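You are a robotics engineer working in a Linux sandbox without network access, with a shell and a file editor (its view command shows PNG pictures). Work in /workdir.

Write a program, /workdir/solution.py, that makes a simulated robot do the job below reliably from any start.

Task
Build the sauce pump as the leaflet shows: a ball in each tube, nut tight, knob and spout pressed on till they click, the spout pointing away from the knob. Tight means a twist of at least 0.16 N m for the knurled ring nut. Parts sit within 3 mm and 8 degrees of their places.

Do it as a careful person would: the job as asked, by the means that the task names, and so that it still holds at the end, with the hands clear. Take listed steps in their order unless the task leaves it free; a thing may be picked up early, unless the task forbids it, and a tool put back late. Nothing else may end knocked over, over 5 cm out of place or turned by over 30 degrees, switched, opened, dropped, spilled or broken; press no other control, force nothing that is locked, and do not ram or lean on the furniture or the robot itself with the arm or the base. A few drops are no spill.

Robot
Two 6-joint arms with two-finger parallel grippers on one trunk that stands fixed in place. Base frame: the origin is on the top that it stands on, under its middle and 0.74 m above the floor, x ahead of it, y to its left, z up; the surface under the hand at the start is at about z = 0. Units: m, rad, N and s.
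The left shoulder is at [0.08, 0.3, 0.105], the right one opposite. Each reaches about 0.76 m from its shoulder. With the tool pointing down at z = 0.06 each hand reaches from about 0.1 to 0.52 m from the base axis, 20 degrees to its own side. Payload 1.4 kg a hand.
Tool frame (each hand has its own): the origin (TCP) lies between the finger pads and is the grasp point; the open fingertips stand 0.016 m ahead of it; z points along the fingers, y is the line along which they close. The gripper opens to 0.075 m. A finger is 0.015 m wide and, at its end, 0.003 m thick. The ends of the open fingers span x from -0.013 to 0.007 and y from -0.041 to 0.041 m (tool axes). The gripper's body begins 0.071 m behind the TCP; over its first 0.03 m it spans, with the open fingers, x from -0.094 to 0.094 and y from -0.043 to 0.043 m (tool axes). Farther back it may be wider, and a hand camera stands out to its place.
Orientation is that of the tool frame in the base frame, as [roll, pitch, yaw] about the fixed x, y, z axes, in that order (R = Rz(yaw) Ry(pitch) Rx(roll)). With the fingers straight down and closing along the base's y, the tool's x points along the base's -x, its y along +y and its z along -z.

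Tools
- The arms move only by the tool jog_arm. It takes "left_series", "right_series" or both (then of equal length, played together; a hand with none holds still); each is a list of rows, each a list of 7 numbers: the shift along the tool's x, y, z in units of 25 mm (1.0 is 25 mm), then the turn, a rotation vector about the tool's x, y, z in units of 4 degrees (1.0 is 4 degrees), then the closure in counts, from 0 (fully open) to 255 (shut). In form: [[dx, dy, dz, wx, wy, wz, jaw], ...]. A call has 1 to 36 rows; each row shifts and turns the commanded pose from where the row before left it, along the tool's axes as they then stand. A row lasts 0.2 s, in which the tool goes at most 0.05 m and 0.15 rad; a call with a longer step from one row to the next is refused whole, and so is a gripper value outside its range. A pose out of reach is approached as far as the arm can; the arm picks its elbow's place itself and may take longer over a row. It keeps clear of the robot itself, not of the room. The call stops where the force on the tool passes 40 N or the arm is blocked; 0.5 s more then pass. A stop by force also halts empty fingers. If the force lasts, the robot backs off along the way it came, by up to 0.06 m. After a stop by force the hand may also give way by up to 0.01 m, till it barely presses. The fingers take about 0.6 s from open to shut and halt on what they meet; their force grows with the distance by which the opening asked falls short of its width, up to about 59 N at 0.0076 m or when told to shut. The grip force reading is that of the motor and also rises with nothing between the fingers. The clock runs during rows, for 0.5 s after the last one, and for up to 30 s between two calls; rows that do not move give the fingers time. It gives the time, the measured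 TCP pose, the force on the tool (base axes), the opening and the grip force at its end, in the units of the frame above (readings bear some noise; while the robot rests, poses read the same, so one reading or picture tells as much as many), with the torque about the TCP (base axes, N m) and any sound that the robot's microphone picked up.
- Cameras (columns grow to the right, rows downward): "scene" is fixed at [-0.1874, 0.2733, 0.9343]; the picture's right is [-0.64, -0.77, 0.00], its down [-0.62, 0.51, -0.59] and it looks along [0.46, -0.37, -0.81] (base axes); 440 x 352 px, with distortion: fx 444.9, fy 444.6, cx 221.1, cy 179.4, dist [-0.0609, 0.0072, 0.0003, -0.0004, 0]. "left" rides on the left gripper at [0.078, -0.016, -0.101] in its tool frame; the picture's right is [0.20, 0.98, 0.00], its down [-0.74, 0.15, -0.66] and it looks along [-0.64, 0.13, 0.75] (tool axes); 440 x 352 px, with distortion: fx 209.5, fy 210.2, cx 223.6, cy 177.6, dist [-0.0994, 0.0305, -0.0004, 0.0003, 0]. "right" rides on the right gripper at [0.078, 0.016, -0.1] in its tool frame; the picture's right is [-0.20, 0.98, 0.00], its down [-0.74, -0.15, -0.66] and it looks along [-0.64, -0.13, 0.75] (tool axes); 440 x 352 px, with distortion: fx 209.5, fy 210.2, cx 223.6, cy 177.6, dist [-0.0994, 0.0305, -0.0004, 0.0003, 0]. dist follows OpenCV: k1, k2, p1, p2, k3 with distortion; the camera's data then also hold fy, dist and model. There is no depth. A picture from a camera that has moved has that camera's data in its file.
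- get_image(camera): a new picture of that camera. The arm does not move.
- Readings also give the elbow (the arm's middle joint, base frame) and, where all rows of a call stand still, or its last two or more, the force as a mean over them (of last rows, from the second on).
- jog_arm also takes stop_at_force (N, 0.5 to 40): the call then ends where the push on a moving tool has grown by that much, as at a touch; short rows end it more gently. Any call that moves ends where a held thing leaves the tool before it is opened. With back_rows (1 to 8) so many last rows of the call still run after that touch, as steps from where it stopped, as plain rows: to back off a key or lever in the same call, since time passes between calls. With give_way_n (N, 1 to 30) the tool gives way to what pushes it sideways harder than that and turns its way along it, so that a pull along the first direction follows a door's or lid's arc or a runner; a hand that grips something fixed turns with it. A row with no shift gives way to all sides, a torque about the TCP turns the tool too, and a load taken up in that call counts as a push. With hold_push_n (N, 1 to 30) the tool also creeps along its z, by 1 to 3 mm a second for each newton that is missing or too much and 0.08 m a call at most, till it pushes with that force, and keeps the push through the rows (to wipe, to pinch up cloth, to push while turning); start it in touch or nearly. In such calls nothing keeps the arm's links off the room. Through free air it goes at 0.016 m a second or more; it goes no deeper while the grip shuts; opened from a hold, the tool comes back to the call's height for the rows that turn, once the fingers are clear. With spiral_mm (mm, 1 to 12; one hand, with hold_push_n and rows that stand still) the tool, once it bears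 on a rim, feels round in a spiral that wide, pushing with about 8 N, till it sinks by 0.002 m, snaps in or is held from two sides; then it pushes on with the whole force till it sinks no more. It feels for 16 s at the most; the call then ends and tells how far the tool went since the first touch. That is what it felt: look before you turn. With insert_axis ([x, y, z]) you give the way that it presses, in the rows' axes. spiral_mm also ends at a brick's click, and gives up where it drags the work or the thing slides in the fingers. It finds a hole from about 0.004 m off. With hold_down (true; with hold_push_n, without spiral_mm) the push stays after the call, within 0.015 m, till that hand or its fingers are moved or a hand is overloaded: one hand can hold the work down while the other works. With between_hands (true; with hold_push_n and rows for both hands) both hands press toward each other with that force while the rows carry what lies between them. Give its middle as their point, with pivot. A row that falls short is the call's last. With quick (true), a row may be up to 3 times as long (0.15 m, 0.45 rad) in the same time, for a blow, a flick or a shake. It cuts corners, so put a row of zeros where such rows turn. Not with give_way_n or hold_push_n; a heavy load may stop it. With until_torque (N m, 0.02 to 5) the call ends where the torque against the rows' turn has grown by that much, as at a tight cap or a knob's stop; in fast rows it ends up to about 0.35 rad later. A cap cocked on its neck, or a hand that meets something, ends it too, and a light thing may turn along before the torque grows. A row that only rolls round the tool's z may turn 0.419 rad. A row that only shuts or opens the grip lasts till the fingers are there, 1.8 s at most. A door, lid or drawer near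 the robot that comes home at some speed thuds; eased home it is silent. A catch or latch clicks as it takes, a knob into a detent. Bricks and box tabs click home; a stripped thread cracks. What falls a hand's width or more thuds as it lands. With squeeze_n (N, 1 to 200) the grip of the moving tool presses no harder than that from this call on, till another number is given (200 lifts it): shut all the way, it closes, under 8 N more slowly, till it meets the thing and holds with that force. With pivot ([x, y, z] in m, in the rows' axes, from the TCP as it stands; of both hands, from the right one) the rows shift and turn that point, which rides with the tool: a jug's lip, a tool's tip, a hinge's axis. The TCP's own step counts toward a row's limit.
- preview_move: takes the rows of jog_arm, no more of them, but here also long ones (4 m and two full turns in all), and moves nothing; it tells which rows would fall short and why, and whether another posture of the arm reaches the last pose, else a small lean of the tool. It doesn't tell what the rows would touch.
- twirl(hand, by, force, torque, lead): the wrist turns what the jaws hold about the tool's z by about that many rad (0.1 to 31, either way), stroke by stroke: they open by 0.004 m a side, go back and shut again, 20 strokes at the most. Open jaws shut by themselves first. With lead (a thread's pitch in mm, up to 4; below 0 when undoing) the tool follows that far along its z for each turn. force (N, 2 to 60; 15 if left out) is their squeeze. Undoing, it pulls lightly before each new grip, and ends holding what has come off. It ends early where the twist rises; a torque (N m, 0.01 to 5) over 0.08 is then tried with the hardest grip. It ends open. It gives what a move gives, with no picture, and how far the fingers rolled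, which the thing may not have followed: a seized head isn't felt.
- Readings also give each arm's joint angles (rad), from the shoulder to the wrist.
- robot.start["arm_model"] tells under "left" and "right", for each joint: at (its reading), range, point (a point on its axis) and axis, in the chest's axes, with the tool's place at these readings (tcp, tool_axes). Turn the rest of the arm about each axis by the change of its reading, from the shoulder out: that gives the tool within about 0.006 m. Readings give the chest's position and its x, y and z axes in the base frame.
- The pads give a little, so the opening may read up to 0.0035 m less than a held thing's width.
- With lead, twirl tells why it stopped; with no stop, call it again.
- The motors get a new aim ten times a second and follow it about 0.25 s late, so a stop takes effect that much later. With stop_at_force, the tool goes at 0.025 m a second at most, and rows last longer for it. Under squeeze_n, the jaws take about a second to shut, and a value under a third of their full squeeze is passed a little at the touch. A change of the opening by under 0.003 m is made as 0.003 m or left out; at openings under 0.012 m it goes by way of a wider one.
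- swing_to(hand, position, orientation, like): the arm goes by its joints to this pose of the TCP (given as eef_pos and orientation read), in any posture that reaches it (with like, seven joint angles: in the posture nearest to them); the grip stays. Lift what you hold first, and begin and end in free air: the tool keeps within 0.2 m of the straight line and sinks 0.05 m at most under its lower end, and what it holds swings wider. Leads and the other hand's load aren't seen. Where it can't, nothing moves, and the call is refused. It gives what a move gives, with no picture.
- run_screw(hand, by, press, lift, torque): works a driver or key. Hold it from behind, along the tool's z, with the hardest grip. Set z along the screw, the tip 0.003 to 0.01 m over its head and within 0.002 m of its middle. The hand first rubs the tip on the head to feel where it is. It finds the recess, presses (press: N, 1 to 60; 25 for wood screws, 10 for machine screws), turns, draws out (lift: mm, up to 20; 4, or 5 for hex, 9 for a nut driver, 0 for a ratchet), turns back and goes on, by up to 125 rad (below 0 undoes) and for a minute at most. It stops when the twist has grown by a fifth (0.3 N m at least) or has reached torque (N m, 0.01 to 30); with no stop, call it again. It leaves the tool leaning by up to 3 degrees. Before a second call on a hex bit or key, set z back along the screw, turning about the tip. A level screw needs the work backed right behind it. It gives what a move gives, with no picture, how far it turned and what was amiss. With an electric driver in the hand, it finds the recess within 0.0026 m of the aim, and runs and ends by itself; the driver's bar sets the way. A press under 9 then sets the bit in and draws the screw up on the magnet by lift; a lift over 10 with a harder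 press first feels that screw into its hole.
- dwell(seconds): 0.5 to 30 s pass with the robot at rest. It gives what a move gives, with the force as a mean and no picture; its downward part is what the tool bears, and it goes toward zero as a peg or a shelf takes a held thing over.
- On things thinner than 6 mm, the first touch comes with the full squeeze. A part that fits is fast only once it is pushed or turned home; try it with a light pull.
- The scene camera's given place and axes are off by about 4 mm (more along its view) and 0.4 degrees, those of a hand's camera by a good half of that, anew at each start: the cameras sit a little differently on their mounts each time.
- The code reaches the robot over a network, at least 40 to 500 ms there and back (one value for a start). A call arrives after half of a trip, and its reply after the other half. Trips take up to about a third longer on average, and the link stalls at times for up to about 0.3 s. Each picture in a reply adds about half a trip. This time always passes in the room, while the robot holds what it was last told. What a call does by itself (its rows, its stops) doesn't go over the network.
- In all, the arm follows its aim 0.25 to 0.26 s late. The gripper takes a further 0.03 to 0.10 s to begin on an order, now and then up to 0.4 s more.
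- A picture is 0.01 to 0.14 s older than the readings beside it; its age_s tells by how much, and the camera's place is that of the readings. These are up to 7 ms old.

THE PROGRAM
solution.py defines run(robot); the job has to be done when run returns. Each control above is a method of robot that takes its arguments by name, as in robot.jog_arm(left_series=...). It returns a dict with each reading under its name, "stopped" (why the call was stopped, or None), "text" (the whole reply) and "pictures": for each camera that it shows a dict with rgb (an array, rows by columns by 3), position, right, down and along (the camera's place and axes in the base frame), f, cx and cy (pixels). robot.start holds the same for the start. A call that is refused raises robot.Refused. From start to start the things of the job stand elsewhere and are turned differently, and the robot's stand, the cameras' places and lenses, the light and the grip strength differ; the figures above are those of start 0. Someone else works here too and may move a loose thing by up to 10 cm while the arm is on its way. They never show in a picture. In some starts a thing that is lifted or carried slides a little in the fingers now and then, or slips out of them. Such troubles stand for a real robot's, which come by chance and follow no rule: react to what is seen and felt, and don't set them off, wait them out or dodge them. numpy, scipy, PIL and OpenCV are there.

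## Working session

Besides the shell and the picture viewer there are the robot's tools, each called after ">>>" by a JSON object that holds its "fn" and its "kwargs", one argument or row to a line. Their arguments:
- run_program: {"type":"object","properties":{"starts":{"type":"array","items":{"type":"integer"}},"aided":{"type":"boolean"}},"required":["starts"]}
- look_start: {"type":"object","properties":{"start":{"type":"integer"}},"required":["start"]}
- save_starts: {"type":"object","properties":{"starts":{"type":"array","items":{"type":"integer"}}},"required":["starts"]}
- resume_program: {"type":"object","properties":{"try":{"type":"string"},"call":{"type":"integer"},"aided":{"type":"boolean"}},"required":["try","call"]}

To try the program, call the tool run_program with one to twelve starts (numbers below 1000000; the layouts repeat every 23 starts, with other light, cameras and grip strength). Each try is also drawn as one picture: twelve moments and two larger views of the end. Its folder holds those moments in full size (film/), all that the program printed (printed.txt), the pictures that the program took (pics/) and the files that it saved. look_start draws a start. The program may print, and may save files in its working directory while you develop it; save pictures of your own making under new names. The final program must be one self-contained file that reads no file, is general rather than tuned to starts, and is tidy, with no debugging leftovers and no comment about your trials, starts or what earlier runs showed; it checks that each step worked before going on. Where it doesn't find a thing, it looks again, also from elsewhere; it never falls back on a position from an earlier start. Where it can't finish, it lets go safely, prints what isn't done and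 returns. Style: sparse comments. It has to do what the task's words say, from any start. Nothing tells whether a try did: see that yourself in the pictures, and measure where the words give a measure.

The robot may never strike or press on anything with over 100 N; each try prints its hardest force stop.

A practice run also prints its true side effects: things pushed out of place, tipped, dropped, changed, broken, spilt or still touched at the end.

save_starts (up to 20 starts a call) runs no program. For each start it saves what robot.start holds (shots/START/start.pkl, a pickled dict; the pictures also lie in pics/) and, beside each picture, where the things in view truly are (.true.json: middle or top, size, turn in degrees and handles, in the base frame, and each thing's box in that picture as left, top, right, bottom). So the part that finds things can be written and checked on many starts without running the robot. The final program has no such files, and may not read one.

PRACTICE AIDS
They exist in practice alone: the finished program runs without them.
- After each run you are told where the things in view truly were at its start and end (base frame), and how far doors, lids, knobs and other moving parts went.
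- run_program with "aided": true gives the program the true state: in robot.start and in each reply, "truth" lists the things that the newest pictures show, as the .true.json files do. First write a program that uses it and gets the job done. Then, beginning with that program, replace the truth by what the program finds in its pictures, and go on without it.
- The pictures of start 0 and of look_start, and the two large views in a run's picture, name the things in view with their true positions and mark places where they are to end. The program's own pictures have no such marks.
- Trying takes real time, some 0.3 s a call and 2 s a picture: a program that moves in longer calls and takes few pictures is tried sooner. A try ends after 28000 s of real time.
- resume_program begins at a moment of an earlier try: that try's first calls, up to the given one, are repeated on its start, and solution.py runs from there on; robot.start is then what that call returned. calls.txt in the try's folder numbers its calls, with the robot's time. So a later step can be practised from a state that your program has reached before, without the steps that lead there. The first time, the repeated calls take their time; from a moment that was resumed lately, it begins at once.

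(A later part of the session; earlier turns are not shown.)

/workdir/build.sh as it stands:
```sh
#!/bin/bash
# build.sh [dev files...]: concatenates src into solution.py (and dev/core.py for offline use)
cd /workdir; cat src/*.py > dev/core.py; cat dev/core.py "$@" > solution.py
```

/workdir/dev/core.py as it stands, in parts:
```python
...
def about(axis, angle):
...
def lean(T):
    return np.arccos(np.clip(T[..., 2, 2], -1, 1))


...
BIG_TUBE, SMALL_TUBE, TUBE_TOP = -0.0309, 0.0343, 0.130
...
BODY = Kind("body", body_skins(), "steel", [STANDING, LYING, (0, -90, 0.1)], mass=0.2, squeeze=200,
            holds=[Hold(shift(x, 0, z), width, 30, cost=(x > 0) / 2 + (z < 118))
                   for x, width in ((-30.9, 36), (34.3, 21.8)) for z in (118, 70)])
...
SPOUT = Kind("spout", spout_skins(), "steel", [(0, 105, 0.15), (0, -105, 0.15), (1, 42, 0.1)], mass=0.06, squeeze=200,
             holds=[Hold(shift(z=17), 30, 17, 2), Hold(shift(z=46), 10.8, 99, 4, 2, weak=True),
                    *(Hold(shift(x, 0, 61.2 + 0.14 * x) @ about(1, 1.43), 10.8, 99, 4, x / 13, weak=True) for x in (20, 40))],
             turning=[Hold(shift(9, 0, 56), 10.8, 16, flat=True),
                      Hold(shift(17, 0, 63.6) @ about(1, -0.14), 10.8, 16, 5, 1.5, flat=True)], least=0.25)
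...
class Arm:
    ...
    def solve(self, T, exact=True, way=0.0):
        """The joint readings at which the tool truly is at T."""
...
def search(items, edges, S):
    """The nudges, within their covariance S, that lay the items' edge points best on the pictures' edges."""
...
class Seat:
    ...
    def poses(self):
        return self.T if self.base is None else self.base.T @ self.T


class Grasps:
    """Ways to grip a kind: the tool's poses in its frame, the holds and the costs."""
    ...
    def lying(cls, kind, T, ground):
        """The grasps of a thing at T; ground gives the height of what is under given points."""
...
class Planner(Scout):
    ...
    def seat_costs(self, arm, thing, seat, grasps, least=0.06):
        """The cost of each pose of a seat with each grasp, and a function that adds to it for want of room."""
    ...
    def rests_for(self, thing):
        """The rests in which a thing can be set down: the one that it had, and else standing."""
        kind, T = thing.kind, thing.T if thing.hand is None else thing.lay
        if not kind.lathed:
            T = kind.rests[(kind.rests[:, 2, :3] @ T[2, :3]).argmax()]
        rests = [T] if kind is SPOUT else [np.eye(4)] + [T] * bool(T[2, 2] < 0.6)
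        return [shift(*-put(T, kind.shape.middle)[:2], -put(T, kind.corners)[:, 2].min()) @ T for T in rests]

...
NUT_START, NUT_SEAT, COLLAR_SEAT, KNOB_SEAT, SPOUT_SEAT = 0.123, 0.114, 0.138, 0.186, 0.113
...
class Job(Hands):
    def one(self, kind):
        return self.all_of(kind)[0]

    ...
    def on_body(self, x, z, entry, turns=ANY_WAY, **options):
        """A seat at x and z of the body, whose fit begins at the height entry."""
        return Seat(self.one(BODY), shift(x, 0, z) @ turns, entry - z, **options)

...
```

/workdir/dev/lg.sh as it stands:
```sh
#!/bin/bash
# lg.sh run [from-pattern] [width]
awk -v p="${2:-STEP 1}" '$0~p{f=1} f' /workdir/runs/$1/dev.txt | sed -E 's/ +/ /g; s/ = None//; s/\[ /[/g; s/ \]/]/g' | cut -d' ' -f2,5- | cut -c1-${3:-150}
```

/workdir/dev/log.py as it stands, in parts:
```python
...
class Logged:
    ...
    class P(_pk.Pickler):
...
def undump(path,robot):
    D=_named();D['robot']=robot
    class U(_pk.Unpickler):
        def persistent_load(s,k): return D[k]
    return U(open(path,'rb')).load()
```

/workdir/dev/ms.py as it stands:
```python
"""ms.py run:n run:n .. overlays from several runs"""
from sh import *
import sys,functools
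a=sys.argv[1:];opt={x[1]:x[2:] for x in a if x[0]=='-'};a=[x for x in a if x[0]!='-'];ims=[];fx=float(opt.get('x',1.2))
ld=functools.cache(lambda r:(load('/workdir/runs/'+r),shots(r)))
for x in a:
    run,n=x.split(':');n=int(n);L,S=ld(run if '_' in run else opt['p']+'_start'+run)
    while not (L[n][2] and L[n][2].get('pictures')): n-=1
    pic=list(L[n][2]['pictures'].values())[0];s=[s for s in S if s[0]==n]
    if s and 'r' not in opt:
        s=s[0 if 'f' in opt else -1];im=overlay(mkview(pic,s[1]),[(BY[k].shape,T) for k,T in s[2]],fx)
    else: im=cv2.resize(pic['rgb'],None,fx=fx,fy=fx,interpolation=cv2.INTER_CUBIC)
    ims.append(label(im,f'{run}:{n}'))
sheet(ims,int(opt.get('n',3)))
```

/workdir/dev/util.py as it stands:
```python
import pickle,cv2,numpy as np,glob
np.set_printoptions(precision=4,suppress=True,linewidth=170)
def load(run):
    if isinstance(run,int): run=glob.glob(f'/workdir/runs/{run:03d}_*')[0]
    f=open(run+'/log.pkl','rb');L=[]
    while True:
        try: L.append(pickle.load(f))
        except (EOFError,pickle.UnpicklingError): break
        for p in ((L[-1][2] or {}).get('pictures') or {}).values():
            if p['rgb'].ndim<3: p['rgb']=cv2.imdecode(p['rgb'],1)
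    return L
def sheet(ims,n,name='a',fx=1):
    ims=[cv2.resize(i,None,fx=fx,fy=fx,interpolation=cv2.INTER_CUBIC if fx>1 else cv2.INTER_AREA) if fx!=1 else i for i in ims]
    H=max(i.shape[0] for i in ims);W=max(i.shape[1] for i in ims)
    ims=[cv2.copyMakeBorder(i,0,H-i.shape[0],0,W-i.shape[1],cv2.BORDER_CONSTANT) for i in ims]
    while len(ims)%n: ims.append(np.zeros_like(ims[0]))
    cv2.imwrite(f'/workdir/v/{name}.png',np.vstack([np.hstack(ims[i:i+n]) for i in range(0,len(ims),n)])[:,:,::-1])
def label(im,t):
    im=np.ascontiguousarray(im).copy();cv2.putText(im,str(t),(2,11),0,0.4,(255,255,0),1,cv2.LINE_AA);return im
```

```bash
cd /workdir && dev/lg.sh 030_start108 "STEP 1" 170 | head -120
```

```text
40 ==== STEP 1 body in the crock
42 plan body seat = (right T[-29.6 -1.3 117.2]l158y-45 . 0.056 seat 0) T[-29.6 -1.3 117.2]l158y-45
42 > pick right body T[-29.6 -1.3 117.2]l158y-45 . 0.056
45 look right body = True leaf+96 lid+47 plun+53 nut+63 body+52/0.6mm P0
47 reach T[245.3 18.7 137.6]l158y-113 0.002 miss [-0.3 -0.2 1.3] bias [0. 2. -7. -1. -1. 1.]
48 look right body = True leaf+95 lid+34 plun+55 nut+62 body+51/0.5mm P0
50 reach T[248.6 26.5 117.3]l158y-113 0.001 miss [0.1 -0.5 0.2] bias [2. -1. -4. 0. -0. 0.]
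51 look right body = True leaf+95 lid+36 plun+62 nut+70 body+51/0.3mm P0
52 set_jaw 0 200 w 35.7
54 look right body = True leaf+98 plun+59 nut+63 body+50/1.4mm P0 held T[63.9 -21.3 99.4]l158y-46
54 plan body seat = (right T[-29.9 -1. 116.3]l158y-43 . 0.000 seat 0) T[-29.9 -1. 116.3]l158y-43
54 > lower right seat 0
56 look right body = True leaf+91 knob+51 lid+42 body+47/0.3mm P7 held T[63.7 -21.3 99.5]l158y-46
58 reach T[181.9 -110.2 232.1]l158y-136 0.002 miss [0. 0.9 1.] bias [1. -5. -4. -2. 4. -5.]
59 look right body = True leaf+91 knob+47 lid+41 body+49/0.1mm P5 held T[63.7 -21.4 99.5]l158y-46
60 !! reach the right hand meets something
60 TROUBLE the right hand meets something
64 look right body = False leaf+94 boar+58 spou+30 body-8/0.1mm P0 held T[63.7 -21.4 99.5]l158y-46
64 plan body seat = (right T[-29.9 -1.2 116.2]l158y-44 . 0.000 seat 0) T[-29.9 -1.2 116.2]l158y-44
64 > lower right seat 0
66 look right body = False leaf+87 lid+39 nut+32 body-10/0.8mm P5 held T[63.7 -21.4 99.5]l158y-46
68 reach T[181.9 -110.2 232.]l158y-136 0.002 miss [-0.1 -0.5 1.8] bias [3. -5. -3. 5. 1. -2.]
69 look right body = False leaf+88 lid+40 body-12/1.0mm P5 held T[63.7 -21.4 99.5]l158y-46
72 !! reach the right hand meets something
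72 TROUBLE the right hand meets something
75 look right body = False leaf+95 boar+59 spou+29 body-9/0.7mm P0 held T[63.7 -21.4 99.5]l158y-46
75 plan body seat = (right T[-29.9 -1.2 116.2]l158y-44 . 0.000 seat 0) T[-29.9 -1.2 116.2]l158y-44
75 > lower right seat 0
77 look right body = False leaf+90 lid+35 body-10/1.5mm P7 held T[63.7 -21.4 99.5]l158y-46
80 reach T[181.9 -110.2 232.]l158y-136 0.002 miss [-0.3 -0.9 0.5] bias [6. -0. -10. 10. 8. 3.]
81 look right body = False leaf+86 lid+41 body-11/1.4mm P7 held T[63.7 -21.4 99.5]l158y-46
84 !! reach the right hand meets something
84 TROUBLE the right hand meets something
87 look right body = False leaf+94 boar+57 body-10/0.6mm P0 held T[63.7 -21.4 99.5]l158y-46
87 > lower right spare 10
89 look right body = False boar+82 coll+53 body-10/0.8mm P0 held T[63.7 -21.4 99.5]l158y-46
91 reach T[263.6 -545.2 142.2]l158y105 0.002 miss [-1.5 0.6 1.2] bias [3. -8. -2. 10. -1. 1.]
92 look right body = False boar+81 coll+54 body-10/1.4mm P0 held T[63.7 -21.4 99.5]l158y-46
94 reach T[263.6 -545.2 121.2]l158y105 0.002 miss [0.8 -0.1 1.8] bias [-2. -11. -2. 14. -4. -1.]
95 look right body = False boar+74 coll+52 body-7/1.8mm P0 held T[63.7 -21.4 99.5]l158y-46
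95 > sink right spare 10 0 0.003
95 height right spare 10 = 0.003
96 height right spare 10 = 0.002
96 sink right spare 10 0 0.003 = True
96 > sink right spare 10 0 0.006
96 height right spare 10 = 0.002
97 height right spare 10 = 0.001
97 sink right spare 10 0 0.006 = True
97 > release right 0.056
98 set_jaw 0.056 w 55.6
100 look right body = False boar+84 coll+52 body-4/5.6mm P0
100 plan body seat = (right T[-29.1 -0. 117.2]l158y-0 . 0.056 seat 0) T[-29.1 -0. 117.2]l158y-0
100 > pick right body T[-29.1 -0. 117.2]l158y-0 . 0.056
102 look right body = False boar+64 spou+53 body-5/8.9mm P0
102 !! pick the body has moved
102 TROUBLE the body has moved
103 > look_over body T[236.6 -532.7 0.]l0y149
105 look right body = False boar+85 coll+64 body-7/6.1mm P0
105 look_over body T[236.6 -532.7 0.]l0y149 = False
105 > locate body . (. 0.130)
105 best_guess body . body (. 0.130) = (0.421 0.481 T[196.7 -499.4 21.8]l92y-151 0.100)
105 plan body seat = (right T[-30.9 -1.7 116.2]l98y-89 . 0.056 spare 149) T[-30.9 -1.7 116.2]l98y-89
105 > pick right body T[-30.9 -1.7 116.2]l98y-89 . 0.056
107 REFIT body 0.45>0.54 [-0.5 1.1 -2.5 -3.3 -0.5 -0.]
107 look right body = True boar+60 coll+74 body+45/3.6mm P0
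108 reach T[281.3 -587.4 44.]l171y120 0.002 miss [0.8 -0. -0.9] bias [-0. -0. -0. 0. -0. -0.]
109 look right body boar+59 P0
110 reach T[279.9 -584.3 22.3]l171y120 0.001 miss [-0. 0.9 -0.6] bias [-0. -0. -0. 0. -0. -0.]
111 REFIT body 0.22>0.38 [0.1 -1.6 -14.6 -3.7 -5.3 -0.2]
111 look right body = True boar+56 P0
112 set_jaw 0 200 w 34.7
114 look right body boar+60 coll+35 P0 held T[111.9 -30.9 30.2]l104y-90
114 plan body seat = (right T[-30.9 -3.4 115.9]l104y-89 . 0.000 spare 17) T[-30.9 -3.4 115.9]l104y-89
114 > lower right spare 17
117 look right body = True body+46/24.0mm P0 held T[106.2 -31.8 53.5]l115y-90
118 !! reach the right hand meets something
118 TROUBLE the right hand meets something
121 look right body = True leaf+94 boar+68 spou+27 body+69/0.7mm P0 held T[106.4 -31.9 52.9]l115y-90
121 plan body seat = (right T[-30.9 -2.8 119.]l115y-91 . 0.000 spare 61) T[-30.9 -2.8 119.]l115y-91
121 > lower right spare 61
123 look right body = True leaf+77 lid-7 plun+64 body+74/0.1mm P0 held T[106.3 -32. 52.9]l115y-90
126 !! reach the right hand meets something
126 TROUBLE the right hand meets something
127 > look_over lid T[382.9 189.1 -0.]l0y33
130 REFIT lid 0.05>0.84 [12.3 -17. -0. -0. 0. -5.6]
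130 look left lid = True lid-5/1.5mm P0
130 look_over lid T[382.9 189.1 -0.]l0y33 = True
131 look right body = True leaf+95 boar+70 spou+28 body+66/0.2mm P0 held T[106.3 -32.1 52.8]l115y-90
131 > lower right spare 59
134 look right body = True spri+49 body+76/0.2mm P0 held T[106.3 -32.1 52.6]l115y-91
137 reach T[195.9 -587.6 48.8]l155y19 0.002 miss [1.1 -0.1 0.2] bias [-2. -9. -2. 14. -46. -4.]
138 look right body = True spri+49 body+79/0.1mm P0 held T[106.3 -32. 52.5]l115y-91
139 reach T[196. -587.6 27.6]l155y19 0.002 miss [0.7 0.4 -0.2] bias [-2. -9. -2. 14. -46. -4.]
140 look right body = True body+75/0.2mm P0 held T[106.3 -32. 52.3]l115y-91
140 > sink right spare 59 0 0.003
140 height right spare 59 = 0.005
141 height right spare 59 = 0.004
141 sink right spare 59 0 0.003 = True
141 > sink right spare 59 0 0.006
141 height right spare 59 = 0.004
142 height right spare 59 = 0.004
142 sink right spare 59 0 0.006 = True
142 > release right 0.056
143 set_jaw 0.056 w 55.6
145 REFIT body 0.30>0.49 [-1. -3.8 -1.8 -7.2 -3.4 -0.5]
145 look right body = True spri+75 P0
145 plan body seat = (right T[-30.7 1. 71.7]l120y81 . 0.056 spare 62) T[-30.7 1. 71.7]l120y81
145 > pick right body T[-30.7 1. 71.7]l120y81 . 0.056
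147 REFIT body 0.22>0.44 [0.2 3.3 3. 7.9 3.2 0.2]
147 look right body = True leaf+90 boar+53 knob+52 spou+64 spri+55 P0
149 reach T[230.5 -579.2 37.7]l148y-166 0.002 miss [-1.5 0.8 -0.1] bias [-1. -3. 6. -7. -8. -2.]
150 look right body = True leaf+89 boar+54 spou+66 spri+49 body+46/0.4mm P0
154 reach T[240. -572.9 19.1]l148y-165 0.001 miss [0.4 2.2 -2.8] bias [7. 13. 20. -17. -14. -3.]
155 look right body = True leaf+89 boar+54 spou+62 spri+55 body+45/0.0mm P0
159 reach T[240. -573. 19.1]l148y-165 0.001 miss [0.4 0.9 -3.1] bias [10. 34. 23. -22. -16. -4.]
160 look right body = True leaf+90 boar+54 spou+60 spri+54 body+45/0.2mm P0
161 !! reach the right hand meets something
161 TROUBLE the right hand meets something
163 plan body seat = (right T[-30.9 -1.2 68.4]l128y-90 . 0.056 spare 75) T[-30.9 -1.2 68.4]l128y-90
163 > pick right body T[-30.9 -1.2 68.4]l128y-90 . 0.056
```

```bash
cd /workdir && cat src/60* && sed -n 60,107p src/80*
```

```text
# ---------------------------------------------------------------- what is known

def doubt(T, spans, point=None):
    """The covariance of a nudge of T, from spans along and about the axes through a point."""
    G = np.eye(6) if point is None else lever(T[:3, 3] - point)
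    return G @ np.diag(np.square(spans)) @ G.T


def resting(across, turn=0.0):
    return [across, across, 0.0002, 0.002, 0.002, turn]


class Belief:
    """A Kalman filter over the errors of both arms and the poses of all things."""

    def __init__(self, robot):
        self.robot, self.things, self.built = robot, [], []
        self.arms = [Arm(robot, "left"), Arm(robot, "right")]
        self.slots = {arm: np.arange(len(DOUBT)) + k * len(DOUBT) for k, arm in enumerate(self.arms)}
        self.P = np.diag(np.tile(DOUBT, 2) ** 2)
        for arm in self.arms:
            self.update(self.arm_slopes(arm)[0][:3], np.eye(3) / 0.005 ** 2, np.zeros(3))
        self.unlearned = self.P.copy()

    def other(self, arm):
        return self.arms[arm is self.arms[0]]

    def add(self, kind, T, spans):
        thing = Thing(kind, T)
        self.slots[thing] = np.arange(6) + len(self.P)
        self.P = np.pad(self.P, (0, 6))
        self.things.append(thing)
        self.reset(thing, T, spans)
        return thing

    def reset(self, thing, T, spans, point=None):
        i = self.slots[thing]
        thing.T, self.P[i], self.P[:, i] = T, 0, 0
        self.P[np.ix_(i, i)] = doubt(T, spans, point)

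    def loosen(self, things, spans, point=None):
        """Allows for the things having moved as one."""
        point = things[0].T[:3, 3] if point is None else point
        i = np.concatenate([self.slots[t] for t in things])
        G = np.vstack([lever(t.T[:3, 3] - point) for t in things])
        self.P[np.ix_(i, i)] += G @ np.diag(np.square(spans)) @ G.T

    def snapshot(self):
        return self.P.copy(), [arm.errors.copy() for arm in self.arms], [thing.T for thing in self.things]

    def restore(self, snapshot):
        self.P, errors, poses = snapshot
        for arm, each in zip(self.arms, errors):
            arm.errors = each
        for thing, T in zip(self.things, poses):
            thing.T = T

    def age(self, arm):
        """The errors that go with an arm's posture fade as it moves."""
        for name, far in (("drift", size(arm.travelled) / 0.8), ("slack", arm.travelled / 0.006)):
            i, keep = self.slots[arm][SLOT[name]], np.exp(-far) * np.ones(6)
            arm.errors[SLOT[name]] *= keep
            self.P[i] *= keep[:, None]
            self.P[:, i] *= keep
            self.P[i, i] += (1 - keep ** 2) * DOUBT[SLOT[name]] ** 2
        arm.travelled = np.zeros(6)

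    def arm_slopes(self, arm):
        """How the state nudges an arm's tool and its camera."""
        errors = arm.errors + np.vstack([np.zeros(len(DOUBT)), np.eye(len(DOUBT)) * 1e-5])
        tool = arm.tool(errors)
        slopes = np.zeros((2, 6, len(self.P)))
        for A, T in zip(slopes, (tool, tool @ arm.eye(errors))):
            A[:, self.slots[arm]] = gap(T[0], T[1:]).T / 1e-5
        return slopes

    def slopes(self, thing):
        A = np.zeros((6, len(self.P)))
        if thing.hand is None:
            A[:, self.slots[thing]] = np.eye(6)
            return A
        R = thing.hand.tool()[:3, :3]
        A[:, self.slots[thing]] = np.kron(np.eye(2), R)
        return A + lever(R @ thing.T[:3, 3]) @ self.arm_slopes(thing.hand)[0]

    def update(self, A, H, g):
        cross = self.P @ A.T
        gain = cross @ np.linalg.inv(np.eye(len(A)) + H @ A @ cross)
        self.P -= gain @ H @ cross.T
        self.P = (self.P + self.P.T) / 2
        x = gain @ g
        for arm in self.arms:
            arm.errors += x[self.slots[arm]]
        for thing in self.things:
            thing.T = nudge(thing.T, x[self.slots[thing]])

    def photograph(self, arm):
        reply = self.robot.get_image(camera=arm.name)
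        picture = reply["pictures"][arm.name]
        arm.listen(reply)
        arm.now_at(joints(arm.side, seen_pose(picture) @ inv(arm.mount)))
        for each in self.arms:
            self.age(each)
        return View(picture, arm, self.other(arm).solids())

    def unlearn(self):
        self.P = np.pad(self.unlearned, (0, len(self.P) - len(self.unlearned)))
        for arm in self.arms:
            arm.errors = np.zeros(len(DOUBT))
            if arm.usable:
                self.sight_fingers(arm.first_view)

    def sight_fingers(self, view):
        """Finds from the fingers' outlines how the camera sits on its mount."""
        arm, camera = view.arm, view.T
        pair = Shape([put(shift(y=T[1, 3] * 1000), rings) for rings, (_, T) in zip(FINGER_RINGS, view.fingers)])
        pair.sharp[:] = False
        view.T, view.free, others, view.others = arm.eye(), np.ones_like(view.free), view.others, []
        view.free[ROWS - 16:] = False
        A = np.zeros((6, len(self.P)))
        A[:, self.slots[arm][SLOT["mount"]]] = -lever(-view.T[:3, 3])
        _, H, g, support, _, _ = fit([(view, pair, np.eye(4), [])], A @ self.P @ A.T)
        if support[0] > 0.3:
            self.update(A, H[0], g[0])
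        view.T, view.others = camera, others
        view.mask_fingers()

    def observe(self, view, things, sure=0):
        """Measures things in the arm's present view. Tells which are there and which are plainly not.

        If they are sure to be there, it takes the best of that many fits.
        """
        arm, solids = view.arm, {t: (t.kind.shape, t.where()) for t in self.things}
        view.T, view.found = arm.tool() @ arm.eye(), 0.0
        things = [t for t in things if view.sees(view.project(put(t.where(), t.kind.hull))).mean() > 0.1
                  and (t.kind is not SPRING or t.hand is None or arm.parked)  # what shows through the coils misleads
                  and size(t.where()[:3, 3] - view.T[:3, 3]) < 0.25 + 12 * t.kind.shape.radius]
        if not things:
            return {}
        camera = self.arm_slopes(arm)[1]
        A = np.array([self.slopes(t) - lever(t.where()[:3, 3] - view.T[:3, 3]) @ camera for t in things])
        items = [(view, *solids[t], [solids[other] for other in solids if other is not t]) for t in things]
        fits = [fit(items, np.vstack(A) @ self.P @ np.vstack(A).T) for _ in range(max(sure, 1))]
        _, H, g, support, length, blur = max(fits, key=lambda each: (each[3] - 0.15) @ each[4])
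        good = (support > [t.kind.least for t in things]) & (length > 20)
        if blur > 5 and not sure and (support * length)[good].sum() < 0.35 * length.sum() + 7 * blur:
            good[:] = False
        if good.any():
            self.update(np.vstack(A[good]), block_diag(*H[good]), g[good].ravel())
            view.T, view.found = arm.tool() @ arm.eye(), (support ** 2 * length)[good].sum()
        verdicts = {}
        for thing, ok, share, shown in zip(things, good, support, length):
            view.shares[thing] = share, shown
            middle, radius = put(thing.where(), thing.kind.shape.middle), thing.kind.shape.radius
            far = size(middle - view.T[:3, 3])
            plain = shown > min(850 * radius / far, 300) and far < 0.28 + 2 * radius
            if thing.kind is BALL:
                plain = plain and view.glint(view.project(middle), view.f[0] * radius / far) < 0.3
            if ok or (plain and share < 0.5 * thing.kind.least):
                verdicts[thing] = bool(ok)
        return verdicts

    def share(self, view, things):
        """How much of the things' outlines the view has confirmed, and their length in pixels."""
        support, length = np.reshape([view.shares.get(thing, (0, 0)) for thing in things], (-1, 2)).T
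        return support @ length / (length.sum() + 1e-9), length.sum()

    def refit(self, view, things, spans, point=None, margin=0.08, farthest=0.03):
        """Fits things anew as if they had moved as one, and keeps the outcome if it is clearly better."""
        before, kept, first, share = self.snapshot(), (dict(view.shares), view.T), things[0].T, self.share(view, things)[0]
        point = first[:3, 3] if point is None else point
        self.loosen(things, spans, point)
        found = any(self.observe(view, things, 1 if share > 0.5 else 3).values())
        moved = size(put(things[0].T @ inv(first), point) - point)
        if found and moved < farthest and self.share(view, things)[0] > max(share + 0.08, things[0].kind.least + margin):
            return True
        self.restore(before)
        view.shares, view.T = kept
        return False

    def review(self, views):
        """Measures all things in earlier views."""
        for view in views:
            arm = view.arm
            now = arm.q, arm.way
            arm.now_at(view.q)
            arm.way = view.way
            self.age(arm)
            self.observe(view, self.things)
            arm.now_at(now[0])
            arm.way = now[1]

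    def calibrate(self, views):
        """Fits the arms and the standing things anew to the views, in several orders, and keeps the best outcome."""
        outcomes, poses = [], [t.T for t in self.things]
        shown = np.array([sum(v.sees(v.project(put(t.T, t.kind.hull))).mean() for t in self.things) for v in views])
        for attempt in range(4):
            self.unlearn()
            for thing, T in zip(self.things, poses):
                self.reset(thing, T, resting(0.02, 0.07 * (not thing.kind.lathed)))
            order = [views[i] for i in np.argsort(-shown * RANDOM.uniform(1 - 0.3 * attempt, 1, len(views)))]
            self.review(order)
            self.review([view for view in order if not view.found] + order[:4])
            outcomes.append((sum(view.found for view in views), self.snapshot()))
        self.restore(max(outcomes, key=lambda outcome: outcome[0])[1])
        self.review(views)


        """How much the view can tell of the kind at the poses T."""
        middle = put(inv(self.view.T) @ T, self.kind.shape.middle)
        inside = (abs(self.view.lens(middle) - [220, 125]) < [220, 125] + 200 * self.kind.shape.radius / size(middle)[:, None])
        return inside.all(1) * np.minimum((0.27 + 2 * self.kind.shape.radius) / size(middle), 1.15) ** 2

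    def rate(self, T, blur, points=48):
        """Over the samples of each pose: the share that shows, and the sums of edge and of colour found."""
        kind, M = self.kind, inv(self.view.T) @ T
        directions, index = np.unique(((inv(M)[:, :3, 3] - kind.shape.middle) @ DIRECTIONS.T).argmax(1), return_inverse=True)
        samples = np.array([kind.aspect(d)[:, :points] for d in directions])[index]
        edge, ahead, face, halo = np.moveaxis(self.view.lens(put(np.float32(M)[:, None], samples)), 1, 0)
        along = size(ahead - edge)
        along /= along.sum(1, keepdims=True) + 1e-9
        field = cv2.GaussianBlur(self.field, (0, 0), blur) * max(blur, 1.3)
        found = np.clip(-(pick(field, edge) * doubled(unit(ahead - edge))).sum(2), -0.5, 1)
        shown = pick(self.open, edge)[..., 0] * along
        smooth = cv2.GaussianBlur(self.tint - 0.5 * self.open, (0, 0), blur / 2)
        colour = (pick(smooth, face) - 0.6 * (pick(smooth, halo) + 0.5 * pick(self.open, halo))).mean((1, 2))
        return shown.sum(1), (found * along).sum(1), colour


def merit(clues, T, blur, points=48):
    total, weight = np.zeros(len(T)), np.full(len(T), 0.5)
    for clue in clues:
        worth = clue.worth(T)
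        i = np.flatnonzero(worth > 0.15)
        if len(i):
            shown, edge, colour = clue.rate(T[i], blur, points)
            total[i] += worth[i] * (edge - 0.25 * shown + 0.9 * colour)
            weight[i] += worth[i] * shown
    return total / np.sqrt(weight * (weight + 2))


def distinct(T, score, keep, apart, each):
    """The best poses, with at most so many of them in any one cell."""
    order = np.argsort(-score)[:40 * keep]
    cell = np.round(T[order, :2, 3] / apart) @ [1, 1000]
    rank = np.tril(cell[:, None] == cell).sum(1)
    return order[rank <= each][:keep]


class Scout(Room):
    """Looks for the things."""

    def __init__(self, robot):
        super().__init__(robot)
        self.views, self.table, self.rim = [], {}, None
```

```bash
cd /workdir && dev/py ms.py -p030 108:54 108:56 108:59 108:64 108:66 108:69 -x1.0; cat dev/tr.py | head -20
```

```text
"""tr.py run n0 n1 names: truth per call when it changes"""
from sh import *
import sys
L=load('/workdir/runs/'+sys.argv[1]);n0,n1=int(sys.argv[2]),int(sys.argv[3]);names=sys.argv[4].split(',');last=None
for n,(f,a,r) in enumerate(L):
    if n0<=n<=n1 and r and r.get('truth'):
        s=' | '.join(f"{KINDS[o['name']].name[:5]} {o['centre'][0]*1000:.0f},{o['centre'][1]*1000:.0f},{o['foot_top_z'][0]*1000:.0f} y{o['yaw']:.0f} t{o['tilt']:.0f}" for o in r['truth'] if o['name'] in KINDS and KINDS[o['name']].name in names)
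        if s!=last: print(n,f[:3],s)
        last=s
```

View /workdir/v/a.png

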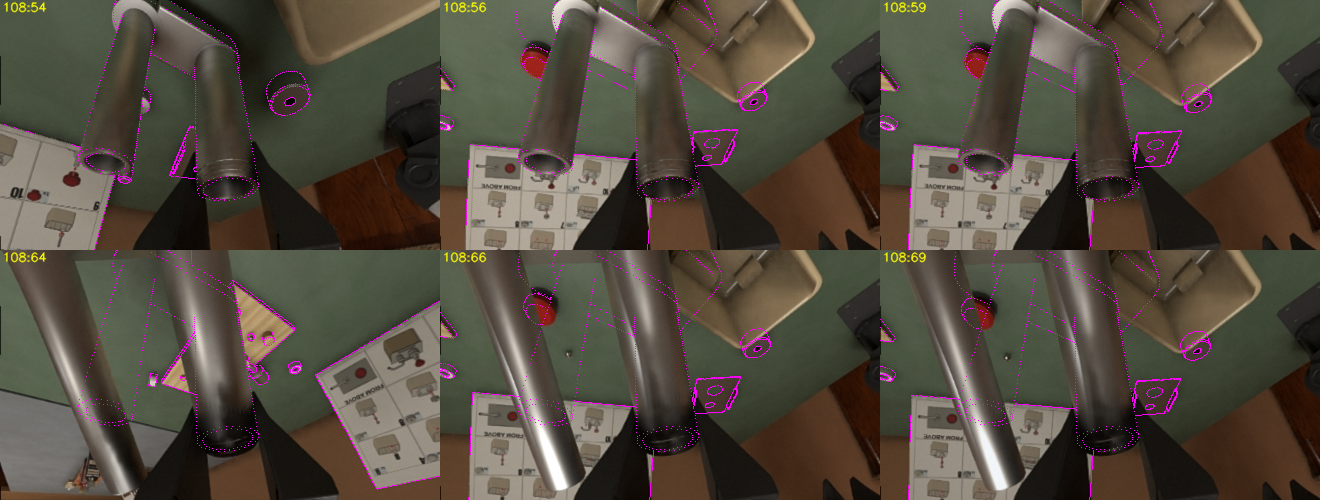

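```bash
cd /workdir && grep -n "    def look(" -A42 src/80*; dev/py tr.py 030_start108 0 100 crock,body | head -20; grep -n "^ *[0-9]* .*look right body" runs/030_start108/dev.txt | head -10 | cut -c1-60
```

```text
220:    def look(self, arm, focus=None):
221-        """Takes a picture and measures all that shows in it. Tells whether the thing in focus is there."""
222-        view = self.photograph(arm)
223-        self.part_from_ground([view])
224-        if arm.held is not None:
225-            self.loosen([arm.held], [0.0003, 0.0001, 0.0003, 0.005, 0.01, 0.005], np.zeros(3))
226-        apart = [t for t in self.things if t is focus or t.hand is not None]
227-        seen = self.observe(view, [t for t in self.things if t not in apart])
228-        for thing in apart:
229-            seen.update(self.observe(view, [thing]))
230-        if focus is not None and focus.hand is None and focus not in self.built:
231-            turn = 0.08 * (not focus.kind.lathed)
232-            spans = resting(0.005, turn) if lean(focus.T) < 0.12 else np.repeat([0.004, 0.08], 3)
233-            if self.refit(view, [focus], spans, put(focus.T, focus.kind.shape.middle)):
234-                seen[focus] = True
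235-        for board in self.all_of(BOARD):
236-            share, length = self.share(view, [board])
237-            if share < BOARD.least and length > 300 and self.refit(view, [board], resting(0.004, 0.04)):
238-                seen[board] = True
239-        verdicts = {t: there for t, there in seen.items() if t.hand is None and t.kind is not LEAFLET and t not in self.built}
240-        share, length = self.share(view, self.pump())
241-        if length > 200 and any(t in seen for t in self.built):
242-            verdicts[self.built[0]] = share > 0.22
243-        for thing, there in verdicts.items():
244-            if there:
245-                thing.missed_in = None
246-            else:
247-                thing.miss(view)
248-        self.views = self.views[-39:] + [view]
249-        return seen.get(focus)
250-
251-    def pump(self):
252-        """The crock and all that rides in it."""
253-        return [thing for thing in self.built if thing.hand is None]
254-
255-    def coverage(self, view, cameras, cells):
256-        """How well cameras like that of the view, at these poses, show the cells."""
257-        Q, eye = put(inv(cameras), cells), cameras[..., None, :3, 3]
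258-        good = view.sees(view.lens(Q)) * np.minimum(0.27 / np.maximum(Q[..., 2], 0.01), 1) ** 2
259-        for crock in self.all_of(CROCK):
260-            for z in (0.03, 0.07, CROCK_TOP):
261-                P = put(inv(crock.T), cells + (eye - cells) * z / eye[..., 2:])
262-                good = good * ((abs(P[..., :2]) > [0.08, 0.055]).any(-1) | (cells[:, 2] > 0.1))
0 sta crock 180,-136,0 y-93 t0 | body 261,0,0 y-68 t0
28 jog crock 134,-51,0 y-93 t0 | body 261,0,0 y-68 t0
52 jog crock 134,-51,0 y-93 t0 | body 260,0,0 y-68 t0
53 jog crock 134,-51,0 y-93 t0 | body 258,-2,27 y-68 t1
55 jog crock 134,-51,0 y-93 t0 | body 178,-138,119 y-91 t1
57 jog crock 134,-51,0 y-93 t0 | body 178,-139,113 y-92 t1
58 jog crock 134,-51,0 y-93 t0 | body 179,-141,115 y-91 t1
60 jog crock 134,-51,0 y-93 t0 | body 219,-112,100 y-77 t33
62 jog crock 134,-51,0 y-93 t0 | body 172,-157,140 y-68 t46
63 jog crock 134,-51,0 y-93 t0 | body 195,-381,147 y-135 t46
65 jog crock 134,-51,0 y-93 t0 | body 171,-157,134 y-69 t43
67 jog crock 134,-51,0 y-93 t0 | body 169,-155,128 y-70 t43
68 jog crock 134,-51,0 y-93 t0 | body 168,-156,128 y-69 t43
70 jog crock 134,-51,0 y-93 t0 | body 164,-170,53 y-68 t45
71 jog crock 134,-51,0 y-92 t0 | body 164,-170,52 y-69 t45
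72 jog crock 134,-51,0 y-92 t0 | body 165,-169,53 y-68 t45
73 jog crock 134,-51,0 y-92 t0 | body 172,-150,135 y-69 t42
74 jog crock 134,-51,0 y-92 t0 | body 199,-380,141 y-136 t43
76 jog crock 134,-51,0 y-92 t0 | body 169,-154,136 y-69 t43
78 jog crock 134,-51,0 y-92 t0 | body 169,-153,130 y-69 t43
59:  45  141.6  60.8   look right body = True  leaf+96 lid+4
61:  48  148.0  61.0   look right body = True  leaf+95 lid+3
63:  51  154.0  61.2   look right body = True  leaf+95 lid+3
65:  54  157.9  61.4   look right body = True  leaf+98 plun+
68:  56  164.2  62.8   look right body = True  leaf+91 knob+
70:  59  170.6  63.5   look right body = True  leaf+91 knob+
73:  64  184.4  64.5  look right body = False  leaf+94 boar+
76:  66  190.9  65.3   look right body = False  leaf+87 lid+
78:  69  197.2  65.9   look right body = False  leaf+88 lid+
81:  75  215.3  66.9  look right body = False  leaf+95 boar+
```

```bash
cd /workdir && python3 - <<'E'
import glob,re,collections
D=collections.defaultdict(list)
for f in glob.glob('runs/026*/dev.txt')+glob.glob('runs/030*/dev.txt')+glob.glob('runs/025*/dev.txt'):
    step=None;w=False
    for l in open(f):
        m=re.search(r'STEP (\d+)',l)
        if m: step=int(m[1])
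        if re.search(r'> lower \w+ seat',l): w=True
        elif w and ' look ' in l:
            D[step].append(int(re.search(r' P(\d+)',l)[1]));w=False
for s in sorted(D): print(s,sorted(D[s]))
E
dev/lg.sh 030_start131 "STEP 9" 150 | grep -v "reach T\|height\|sink\|set_jaw" | head -60
```

```text
1 [5, 7, 7, 20, 28, 29, 37, 38, 38, 41, 47, 49, 55, 55, 58, 59, 66, 67, 71, 71, 71, 72, 73, 73, 74, 75, 75, 75, 78, 78, 78, 83]
2 [31, 40, 43, 45, 46, 51, 55, 55, 57, 57, 60, 60, 60, 61, 61, 63, 64, 64, 65, 65, 67, 69, 71]
3 [24, 28, 33, 44, 49, 50, 50, 51, 52, 52, 53, 55, 56, 56, 57, 57, 57, 57, 59, 59, 61, 64, 64]
4 [33, 35, 43, 46, 48, 57, 57, 57, 58, 58, 58, 59, 60, 60, 60, 62, 63, 63, 64, 64, 64, 64, 66, 68, 72, 73, 74, 81]
5 [26, 31, 40, 46, 47, 50, 50, 51, 60, 62, 62, 62, 62, 62, 62, 64, 64, 66, 69, 70, 75]
6 [0, 0, 0, 31, 35, 39, 39, 41, 44, 44, 46, 59, 59, 60, 60, 62, 62, 64, 64, 65, 67]
7 [27, 30, 41, 41, 46, 49, 51, 52, 54, 55, 57, 58, 59, 60, 60, 62, 62, 70, 83]
9 [46, 47, 50, 53, 54, 54, 54, 56, 56, 57, 57, 58, 59, 59, 60, 61, 63, 65, 68]
10 [30, 49, 50, 52, 53, 53, 54, 55, 57, 57, 58, 58, 59, 59, 59, 63, 65, 68, 77, 79]
11 [33, 41, 47, 50, 51, 51, 51, 51, 52, 52, 52, 53, 54, 57, 57, 58, 58, 59, 59, 60, 61, 61, 64, 65]
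13 [0, 36, 37, 40, 40, 41, 41, 45, 47, 50, 54, 57, 59, 61, 62, 62, 62, 62, 63, 63, 64, 66, 72]
463 ==== STEP 9 first collar
463 plan collar seat = (right T[-0.4 -5. 5.5]l90y85 . 0.046 spare 112) T[-0.4 -5. 5.5]l90y85
463 > pick right collar T[-0.4 -5. 5.5]l90y85 . 0.046
465 look right collar = True boar+70 coll+73/0.6mm P0
469 look right collar = True boar+67 coll+73/0.1mm P0
474 look right collar = True boar+61 coll+64/0.2mm P0
479 look right collar = True boar+57 coll+63/0.3mm P0
484 REFIT collar 0.58>0.67 [1.1 0.4 -0.9 -1.4 -0. -0.1]
484 look right collar = True boar+58 coll+58/0.3mm P0
487 look right collar = True boar+63 coll+64/1.1mm P0 held T[2.5 -0.1 8.1]l89y-90
487 plan collar seat = (right T[-0.7 -8.2 2.3]l89y84 . 0.000 spare 40) T[-0.7 -8.2 2.3]l89y84
487 > lower right spare 40
489 look right collar = True boar+59 spou+44 coll+59/0.3mm P0 held T[2.6 -0.1 7.9]l89y-90
493 look right collar = True boar+61 spou+47 coll+61/0.2mm P0 held T[2.6 -0.1 7.8]l89y-90
495 look right collar = True boar+62 spou+45 coll+65/0.2mm P0 held T[2.7 -0.2 7.7]l89y-90
496 > release right 0.046
499 look right collar = True boar+68 croc+39 spou+46 coll+72/1.5mm P39
499 plan collar seat = (right T[1. 9.1 12.]l128y84 . 0.046 seat 16) T[1. 9.1 12.]l128y84
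499 > pick right collar T[1. 9.1 12.]l128y84 . 0.046
502 REFIT collar 0.51>0.81 [0.5 1.5 -0.6 6.8 -5. -0.5]
502 look right collar = True boar+51 coll+51/1.0mm P0
502 !! pick there is no room to grip the collar
502 TROUBLE there is no room to grip the collar
503 plan collar seat = (right T[0.5 6.5 4.6]l82y-94 . 0.046 spare 96) T[0.5 6.5 4.6]l82y-94
503 > pick right collar T[0.5 6.5 4.6]l82y-94 . 0.046
505 REFIT collar 0.39>0.73 [-1.3 -1.7 -0.6 -4. 8.3 1.]
505 look right collar = True boar+54 coll+39/0.2mm P0
509 look right collar = True coll+55/1.2mm P0
514 look right collar = True coll+57/0.8mm P0
519 look right collar = True coll+54/0.7mm P0
524 look right collar = True coll+56/0.5mm P0
527 look right collar = True coll+74/1.3mm P0 held T[5.7 -0. 6.8]l83y91
527 plan collar seat = (right T[0.6 7.4 4.8]l83y-95 . 0.000 spare 32) T[0.6 7.4 4.8]l83y-95
527 > lower right spare 32
530 look right collar = True boar+68 spou+33 coll+56/0.1mm P0 held T[5.7 -0.1 6.8]l83y91
534 look right collar = True boar+70 spou+33 coll+62/0.1mm P0 held T[5.7 -0.1 6.7]l83y91
536 look right collar = True boar+62 coll+63/0.1mm P0 held T[5.6 -0.1 6.7]l83y91
537 > release right 0.046
540 look right collar = True boar+69 croc+42 spou+35 coll+77/1.2mm P42
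540 plan collar seat = (right T[-0.3 -9.1 12.]l128y-92 . 0.046 seat 4) T[-0.3 -9.1 12.]l128y-92
540 > pick right collar T[-0.3 -9.1 12.]l128y-92 . 0.046
543 REFIT collar 0.56>0.78 [1.1 2. -0.8 8.2 -4.8 -0.]
543 look right collar = True coll+56/1.0mm P0
543 !! pick there is no room to grip the collar
543 TROUBLE there is no room to grip the collar
544 plan collar seat = (right T[-0.2 -6.3 3.7]l75y88 . 0.046 spare 87) T[-0.2 -6.3 3.7]l75y88
544 > pick right collar T[-0.2 -6.3 3.7]l75y88 . 0.046
546 REFIT collar 0.47>0.69 [-1.2 -1.3 -2.4 -7.9 3.7 -0.]
546 look right collar = True coll+47/2.7mm P0
550 look right collar = True coll+46/1.4mm P0
555 look right collar = True coll+61/0.7mm P0
560 look right collar = True coll+63/0.6mm P0
565 REFIT collar 0.52>0.62 [0. -0.1 -0.6 -0.9 -0.5 0.2]
565 look right collar = True coll+52/0.6mm P0
568 look right collar = True coll+70/0.9mm P0 held T[6.6 -0.1 6.4]l75y-89
568 plan collar seat = (right T[-0.3 -7.9 4.7]l75y88 . 0.000 spare 92) T[-0.3 -7.9 4.7]l75y88
568 > lower right spare 92
571 look right collar = True croc+50 coll+64/0.4mm P50 held T[6.8 -0.1 6.1]l75y-89
575 look right collar = True croc+46 coll+58/0.2mm P46 held T[6.9 -0.1 5.9]l75y-89
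577 look right collar = True croc+43 coll+63/0.2mm P43 held T[7. -0.1 5.8]l75y-89
```

```bash
cd /workdir && dev/lg.sh 030_start131 "STEP 13" 150 | grep "plan\|TROUBLE\|REFIT" | head -60
```

```text
738 plan spout seat = (right T[0. 2.5 19.4]l98y-90 . 0.050 spare 48) T[0. 2.5 19.4]l98y-90
744 REFIT spout 0.59>0.70 [0.2 -0.4 0.8 -0.4 -1.3 -0.]
753 plan spout seat = (right T[-0.1 2.6 19.9]l98y-92 . 0.000 spare 30) T[-0.1 2.6 19.9]l98y-92
767 plan spout seat = (right T[0.1 3.1 18.6]l83y88 . 0.050 spare 78) T[0.1 3.1 18.6]l83y88
778 plan spout seat = (right T[0. 2.8 17.4]l83y95 . 0.000 spare 144) T[0. 2.8 17.4]l83y95
790 plan spout seat = (right T[0.1 3.1 18.6]l83y87 . 0.050 spare 132) T[0.1 3.1 18.6]l83y87
801 plan spout seat = (right T[0.1 2. 17.1]l83y90 . 0.000 spare 33) T[0.1 2. 17.1]l83y90
813 plan spout seat = (right T[0.1 2.4 18.4]l75y88 . 0.050 spare 147) T[0.1 2.4 18.4]l75y88
824 plan spout seat = (right T[0. 1.4 17.7]l76y88 . 0.000 spare 50) T[0. 1.4 17.7]l76y88
836 TROUBLE the spout does not come into a good grip
836 plan spout seat = (right T[0. 2.5 19.4]l98y-91 . 0.050 spare 119) T[0. 2.5 19.4]l98y-91
847 plan spout seat = (right T[-0.1 1.9 17.7]l97y-92 . 0.000 spare 81) T[-0.1 1.9 17.7]l97y-92
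861 plan spout seat = (right T[0.1 3.3 19.]l90y-92 . 0.050 spare 25) T[0.1 3.3 19.]l90y-92
872 plan spout seat = (right T[0. 2.9 18.8]l91y-109 . 0.000 spare 84) T[0. 2.9 18.8]l91y-109
884 plan spout seat = (right T[0.1 3.1 18.6]l83y87 . 0.050 spare 44) T[0.1 3.1 18.6]l83y87
895 plan spout seat = (right T[0. 2.9 19.4]l83y91 . 0.000 spare 97) T[0. 2.9 19.4]l83y91
907 plan spout seat = (right T[0.1 3.1 18.6]l83y88 . 0.050 spare 23) T[0.1 3.1 18.6]l83y88
920 plan spout seat = (right T[0. 2.9 18.2]l83y93 . 0.000 spare 43) T[0. 2.9 18.2]l83y93
934 TROUBLE the spout does not come into a good grip
934 plan spout seat = (right T[0.1 2.7 17.7]l60y88 . 0.050 spare 127) T[0.1 2.7 17.7]l60y88
940 REFIT spout 0.35>0.46 [-1. -0.3 1.7 -1.8 -0.7 -0.5]
945 plan spout seat = (right T[0.1 1.7 16.6]l62y89 . 0.000 spare 116) T[0.1 1.7 16.6]l62y89
959 plan spout seat = (right T[-0.1 2.4 18.4]l75y92 . 0.050 spare 47) T[-0.1 2.4 18.4]l75y92
975 plan spout seat = (right T[0.1 1.5 16.3]l74y95 . 0.000 spare 138) T[0.1 1.5 16.3]l74y95
990 plan spout seat = (right T[0.1 2.4 18.4]l75y88 . 0.050 spare 149) T[0.1 2.4 18.4]l75y88
```

```bash
cd /workdir && ./build.sh && cat dev/rp.py | head -20; dev/py - <<'E'
from rp import *
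import time
for run in ('030_start131',):
    j=undump(f'/workdir/runs/{run}/state13.pkl',None)
    sp=j.one(SPOUT);print(j.one(BODY).T.round(3),sp.T.round(3))
    turns = np.radians(np.arange(-180, 180, 10))
    seat = j.on_body(SMALL_TUBE, SPOUT_SEAT + 0.001, TUBE_TOP, about(2, turns), cost=0.3 * abs(turns))
    rest=j.rests_for(sp)[0]
    again=Grasps.lying(SPOUT,rest,lambda P:0*P[...,2])
    print(len(again.T),(~again.weak).sum())
    for arm in j.arms:
        cost,checked=j.seat_costs(arm,sp,seat,again)
        m,g=np.nonzero(np.isfinite(cost))
        c=checked(m,g) if len(m) else np.zeros(0)
        print(arm.name,len(m),np.isfinite(c).sum())
        for i in np.argsort(cost[m,g])[:6].tolist()+np.argsort(c)[:6].tolist():
            W=seat.poses()[m[i]]@again.T[g[i]]
            print('  ',np.degrees(turns[m[i]]).round(),round(180-np.degrees(lean(W))),round(cost[m[i],g[i]],1),round(c[i],1),arm.solve(W).round(2), 'pick tilt',round(180-np.degrees(lean(rest@again.T[g[i]]))))
E
```

```text
"""offline replay helpers"""
from util import *
import core as C, json
from core import *
exec(open('/workdir/dev/log.py').read())
class Stub:
    def __init__(s,L): s.start=L[0][2]; s.next=None
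    def get_image(s,camera): return s.next
def alltruth(n):
    D={}
    for f in glob.glob(f'/workdir/shots/{n%23}/pics/*.true.json'):
        t=json.load(open(f))
        for o in (t if isinstance(t,list) else t['things']): D[(o['name'],tuple(o['centre']))]=o
    return list(D.values())
def logtruth(L):
    D={}
    for n,a,r in L:
        for o in r.get('truth') or []:
            k=o['name']
            if k in KINDS and not any(p['name']==k and size(np.subtract(p['centre'],o['centre']))<.004 for p in D.values()): D[len(D)]=o
[[-0.069  0.998  0.013  0.18 ]
 [-0.998 -0.069 -0.004 -0.139]
 [-0.003 -0.013  1.     0.008]
 [ 0.     0.     0.     1.   ]] [[ 0.042  0.024 -0.999  0.517]
 [-0.999  0.002 -0.042 -0.424]
 [ 0.001  1.     0.024  0.016]
 [ 0.     0.     0.     1.   ]]
316 98
left 206 8
   40.0 60 2.8 inf [0.97 0.74 1.23 1.13 0.5  1.62] pick tilt 45
   170.0 59 3.0 inf [ 1.67  0.58  1.46  0.83  2.57 -1.85] pick tilt 45
   50.0 60 3.1 inf [0.98 0.54 1.58 0.68 0.54 1.98] pick tilt 45
   -180.0 59 3.4 inf [ 1.67  0.8   1.09  1.28  2.58 -1.51] pick tilt 45
   100.0 67 3.6 inf [ 1.26  0.09  2.09 -0.23  1.36 -0.05] pick tilt 38
   110.0 67 3.7 inf [ 1.32  0.08  2.1  -0.24  1.59  0.04] pick tilt 38
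   170.0 67 5.7 6.2 [1.6  0.51 1.37 0.79 2.66 1.08] pick tilt 38
   160.0 67 5.1 7.1 [1.58 0.36 1.63 0.39 2.56 0.76] pick tilt 38
   150.0 74 6.8 7.3 [1.62 0.4  1.66 0.31 2.73 0.78] pick tilt 33
   -180.0 74 6.9 7.4 [1.62 0.4  1.66 0.31 2.73 0.78] pick tilt 33
   130.0 82 7.4 7.9 [ 1.63  0.35  1.92 -0.29  2.75  0.41] pick tilt 37
   160.0 82 7.6 8.0 [ 1.63  0.35  1.92 -0.29  2.75  0.41] pick tilt 22
right 9 1
   -120.0 67 4.5 inf [ 0.44 -1.45  2.67  0.75  1.09 -0.21] pick tilt 38
   -130.0 67 4.7 inf [ 1.15 -1.47  2.67  0.73  1.89  0.16] pick tilt 38
   -140.0 67 4.7 inf [ 1.61 -1.3   2.63  0.85  2.44  0.56] pick tilt 38
   -110.0 67 4.8 inf [ 0.07 -1.26  2.62  0.88  0.62 -0.62] pick tilt 38
   -150.0 67 5.7 inf [ 1.78 -1.05  2.55  1.05  2.67  1.02] pick tilt 38
   -100.0 68 5.7 inf [-0.06 -0.98  2.55  1.11  0.44 -1.1 ] pick tilt 38
   -160.0 67 6.2 6.5 [ 1.82 -0.77  2.47  1.3   2.73  1.49] pick tilt 38
   -150.0 67 5.7 inf [ 1.78 -1.05  2.55  1.05  2.67  1.02] pick tilt 38
   -140.0 67 4.7 inf [ 1.61 -1.3   2.63  0.85  2.44  0.56] pick tilt 38
   -130.0 67 4.7 inf [ 1.15 -1.47  2.67  0.73  1.89  0.16] pick tilt 38
   -130.0 75 6.2 inf [-0.05 -1.47  2.72  0.81  0.53 -0.47] pick tilt 33
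   -120.0 67 4.5 inf [ 0.44 -1.45  2.67  0.75  1.09 -0.21] pick tilt 38
```

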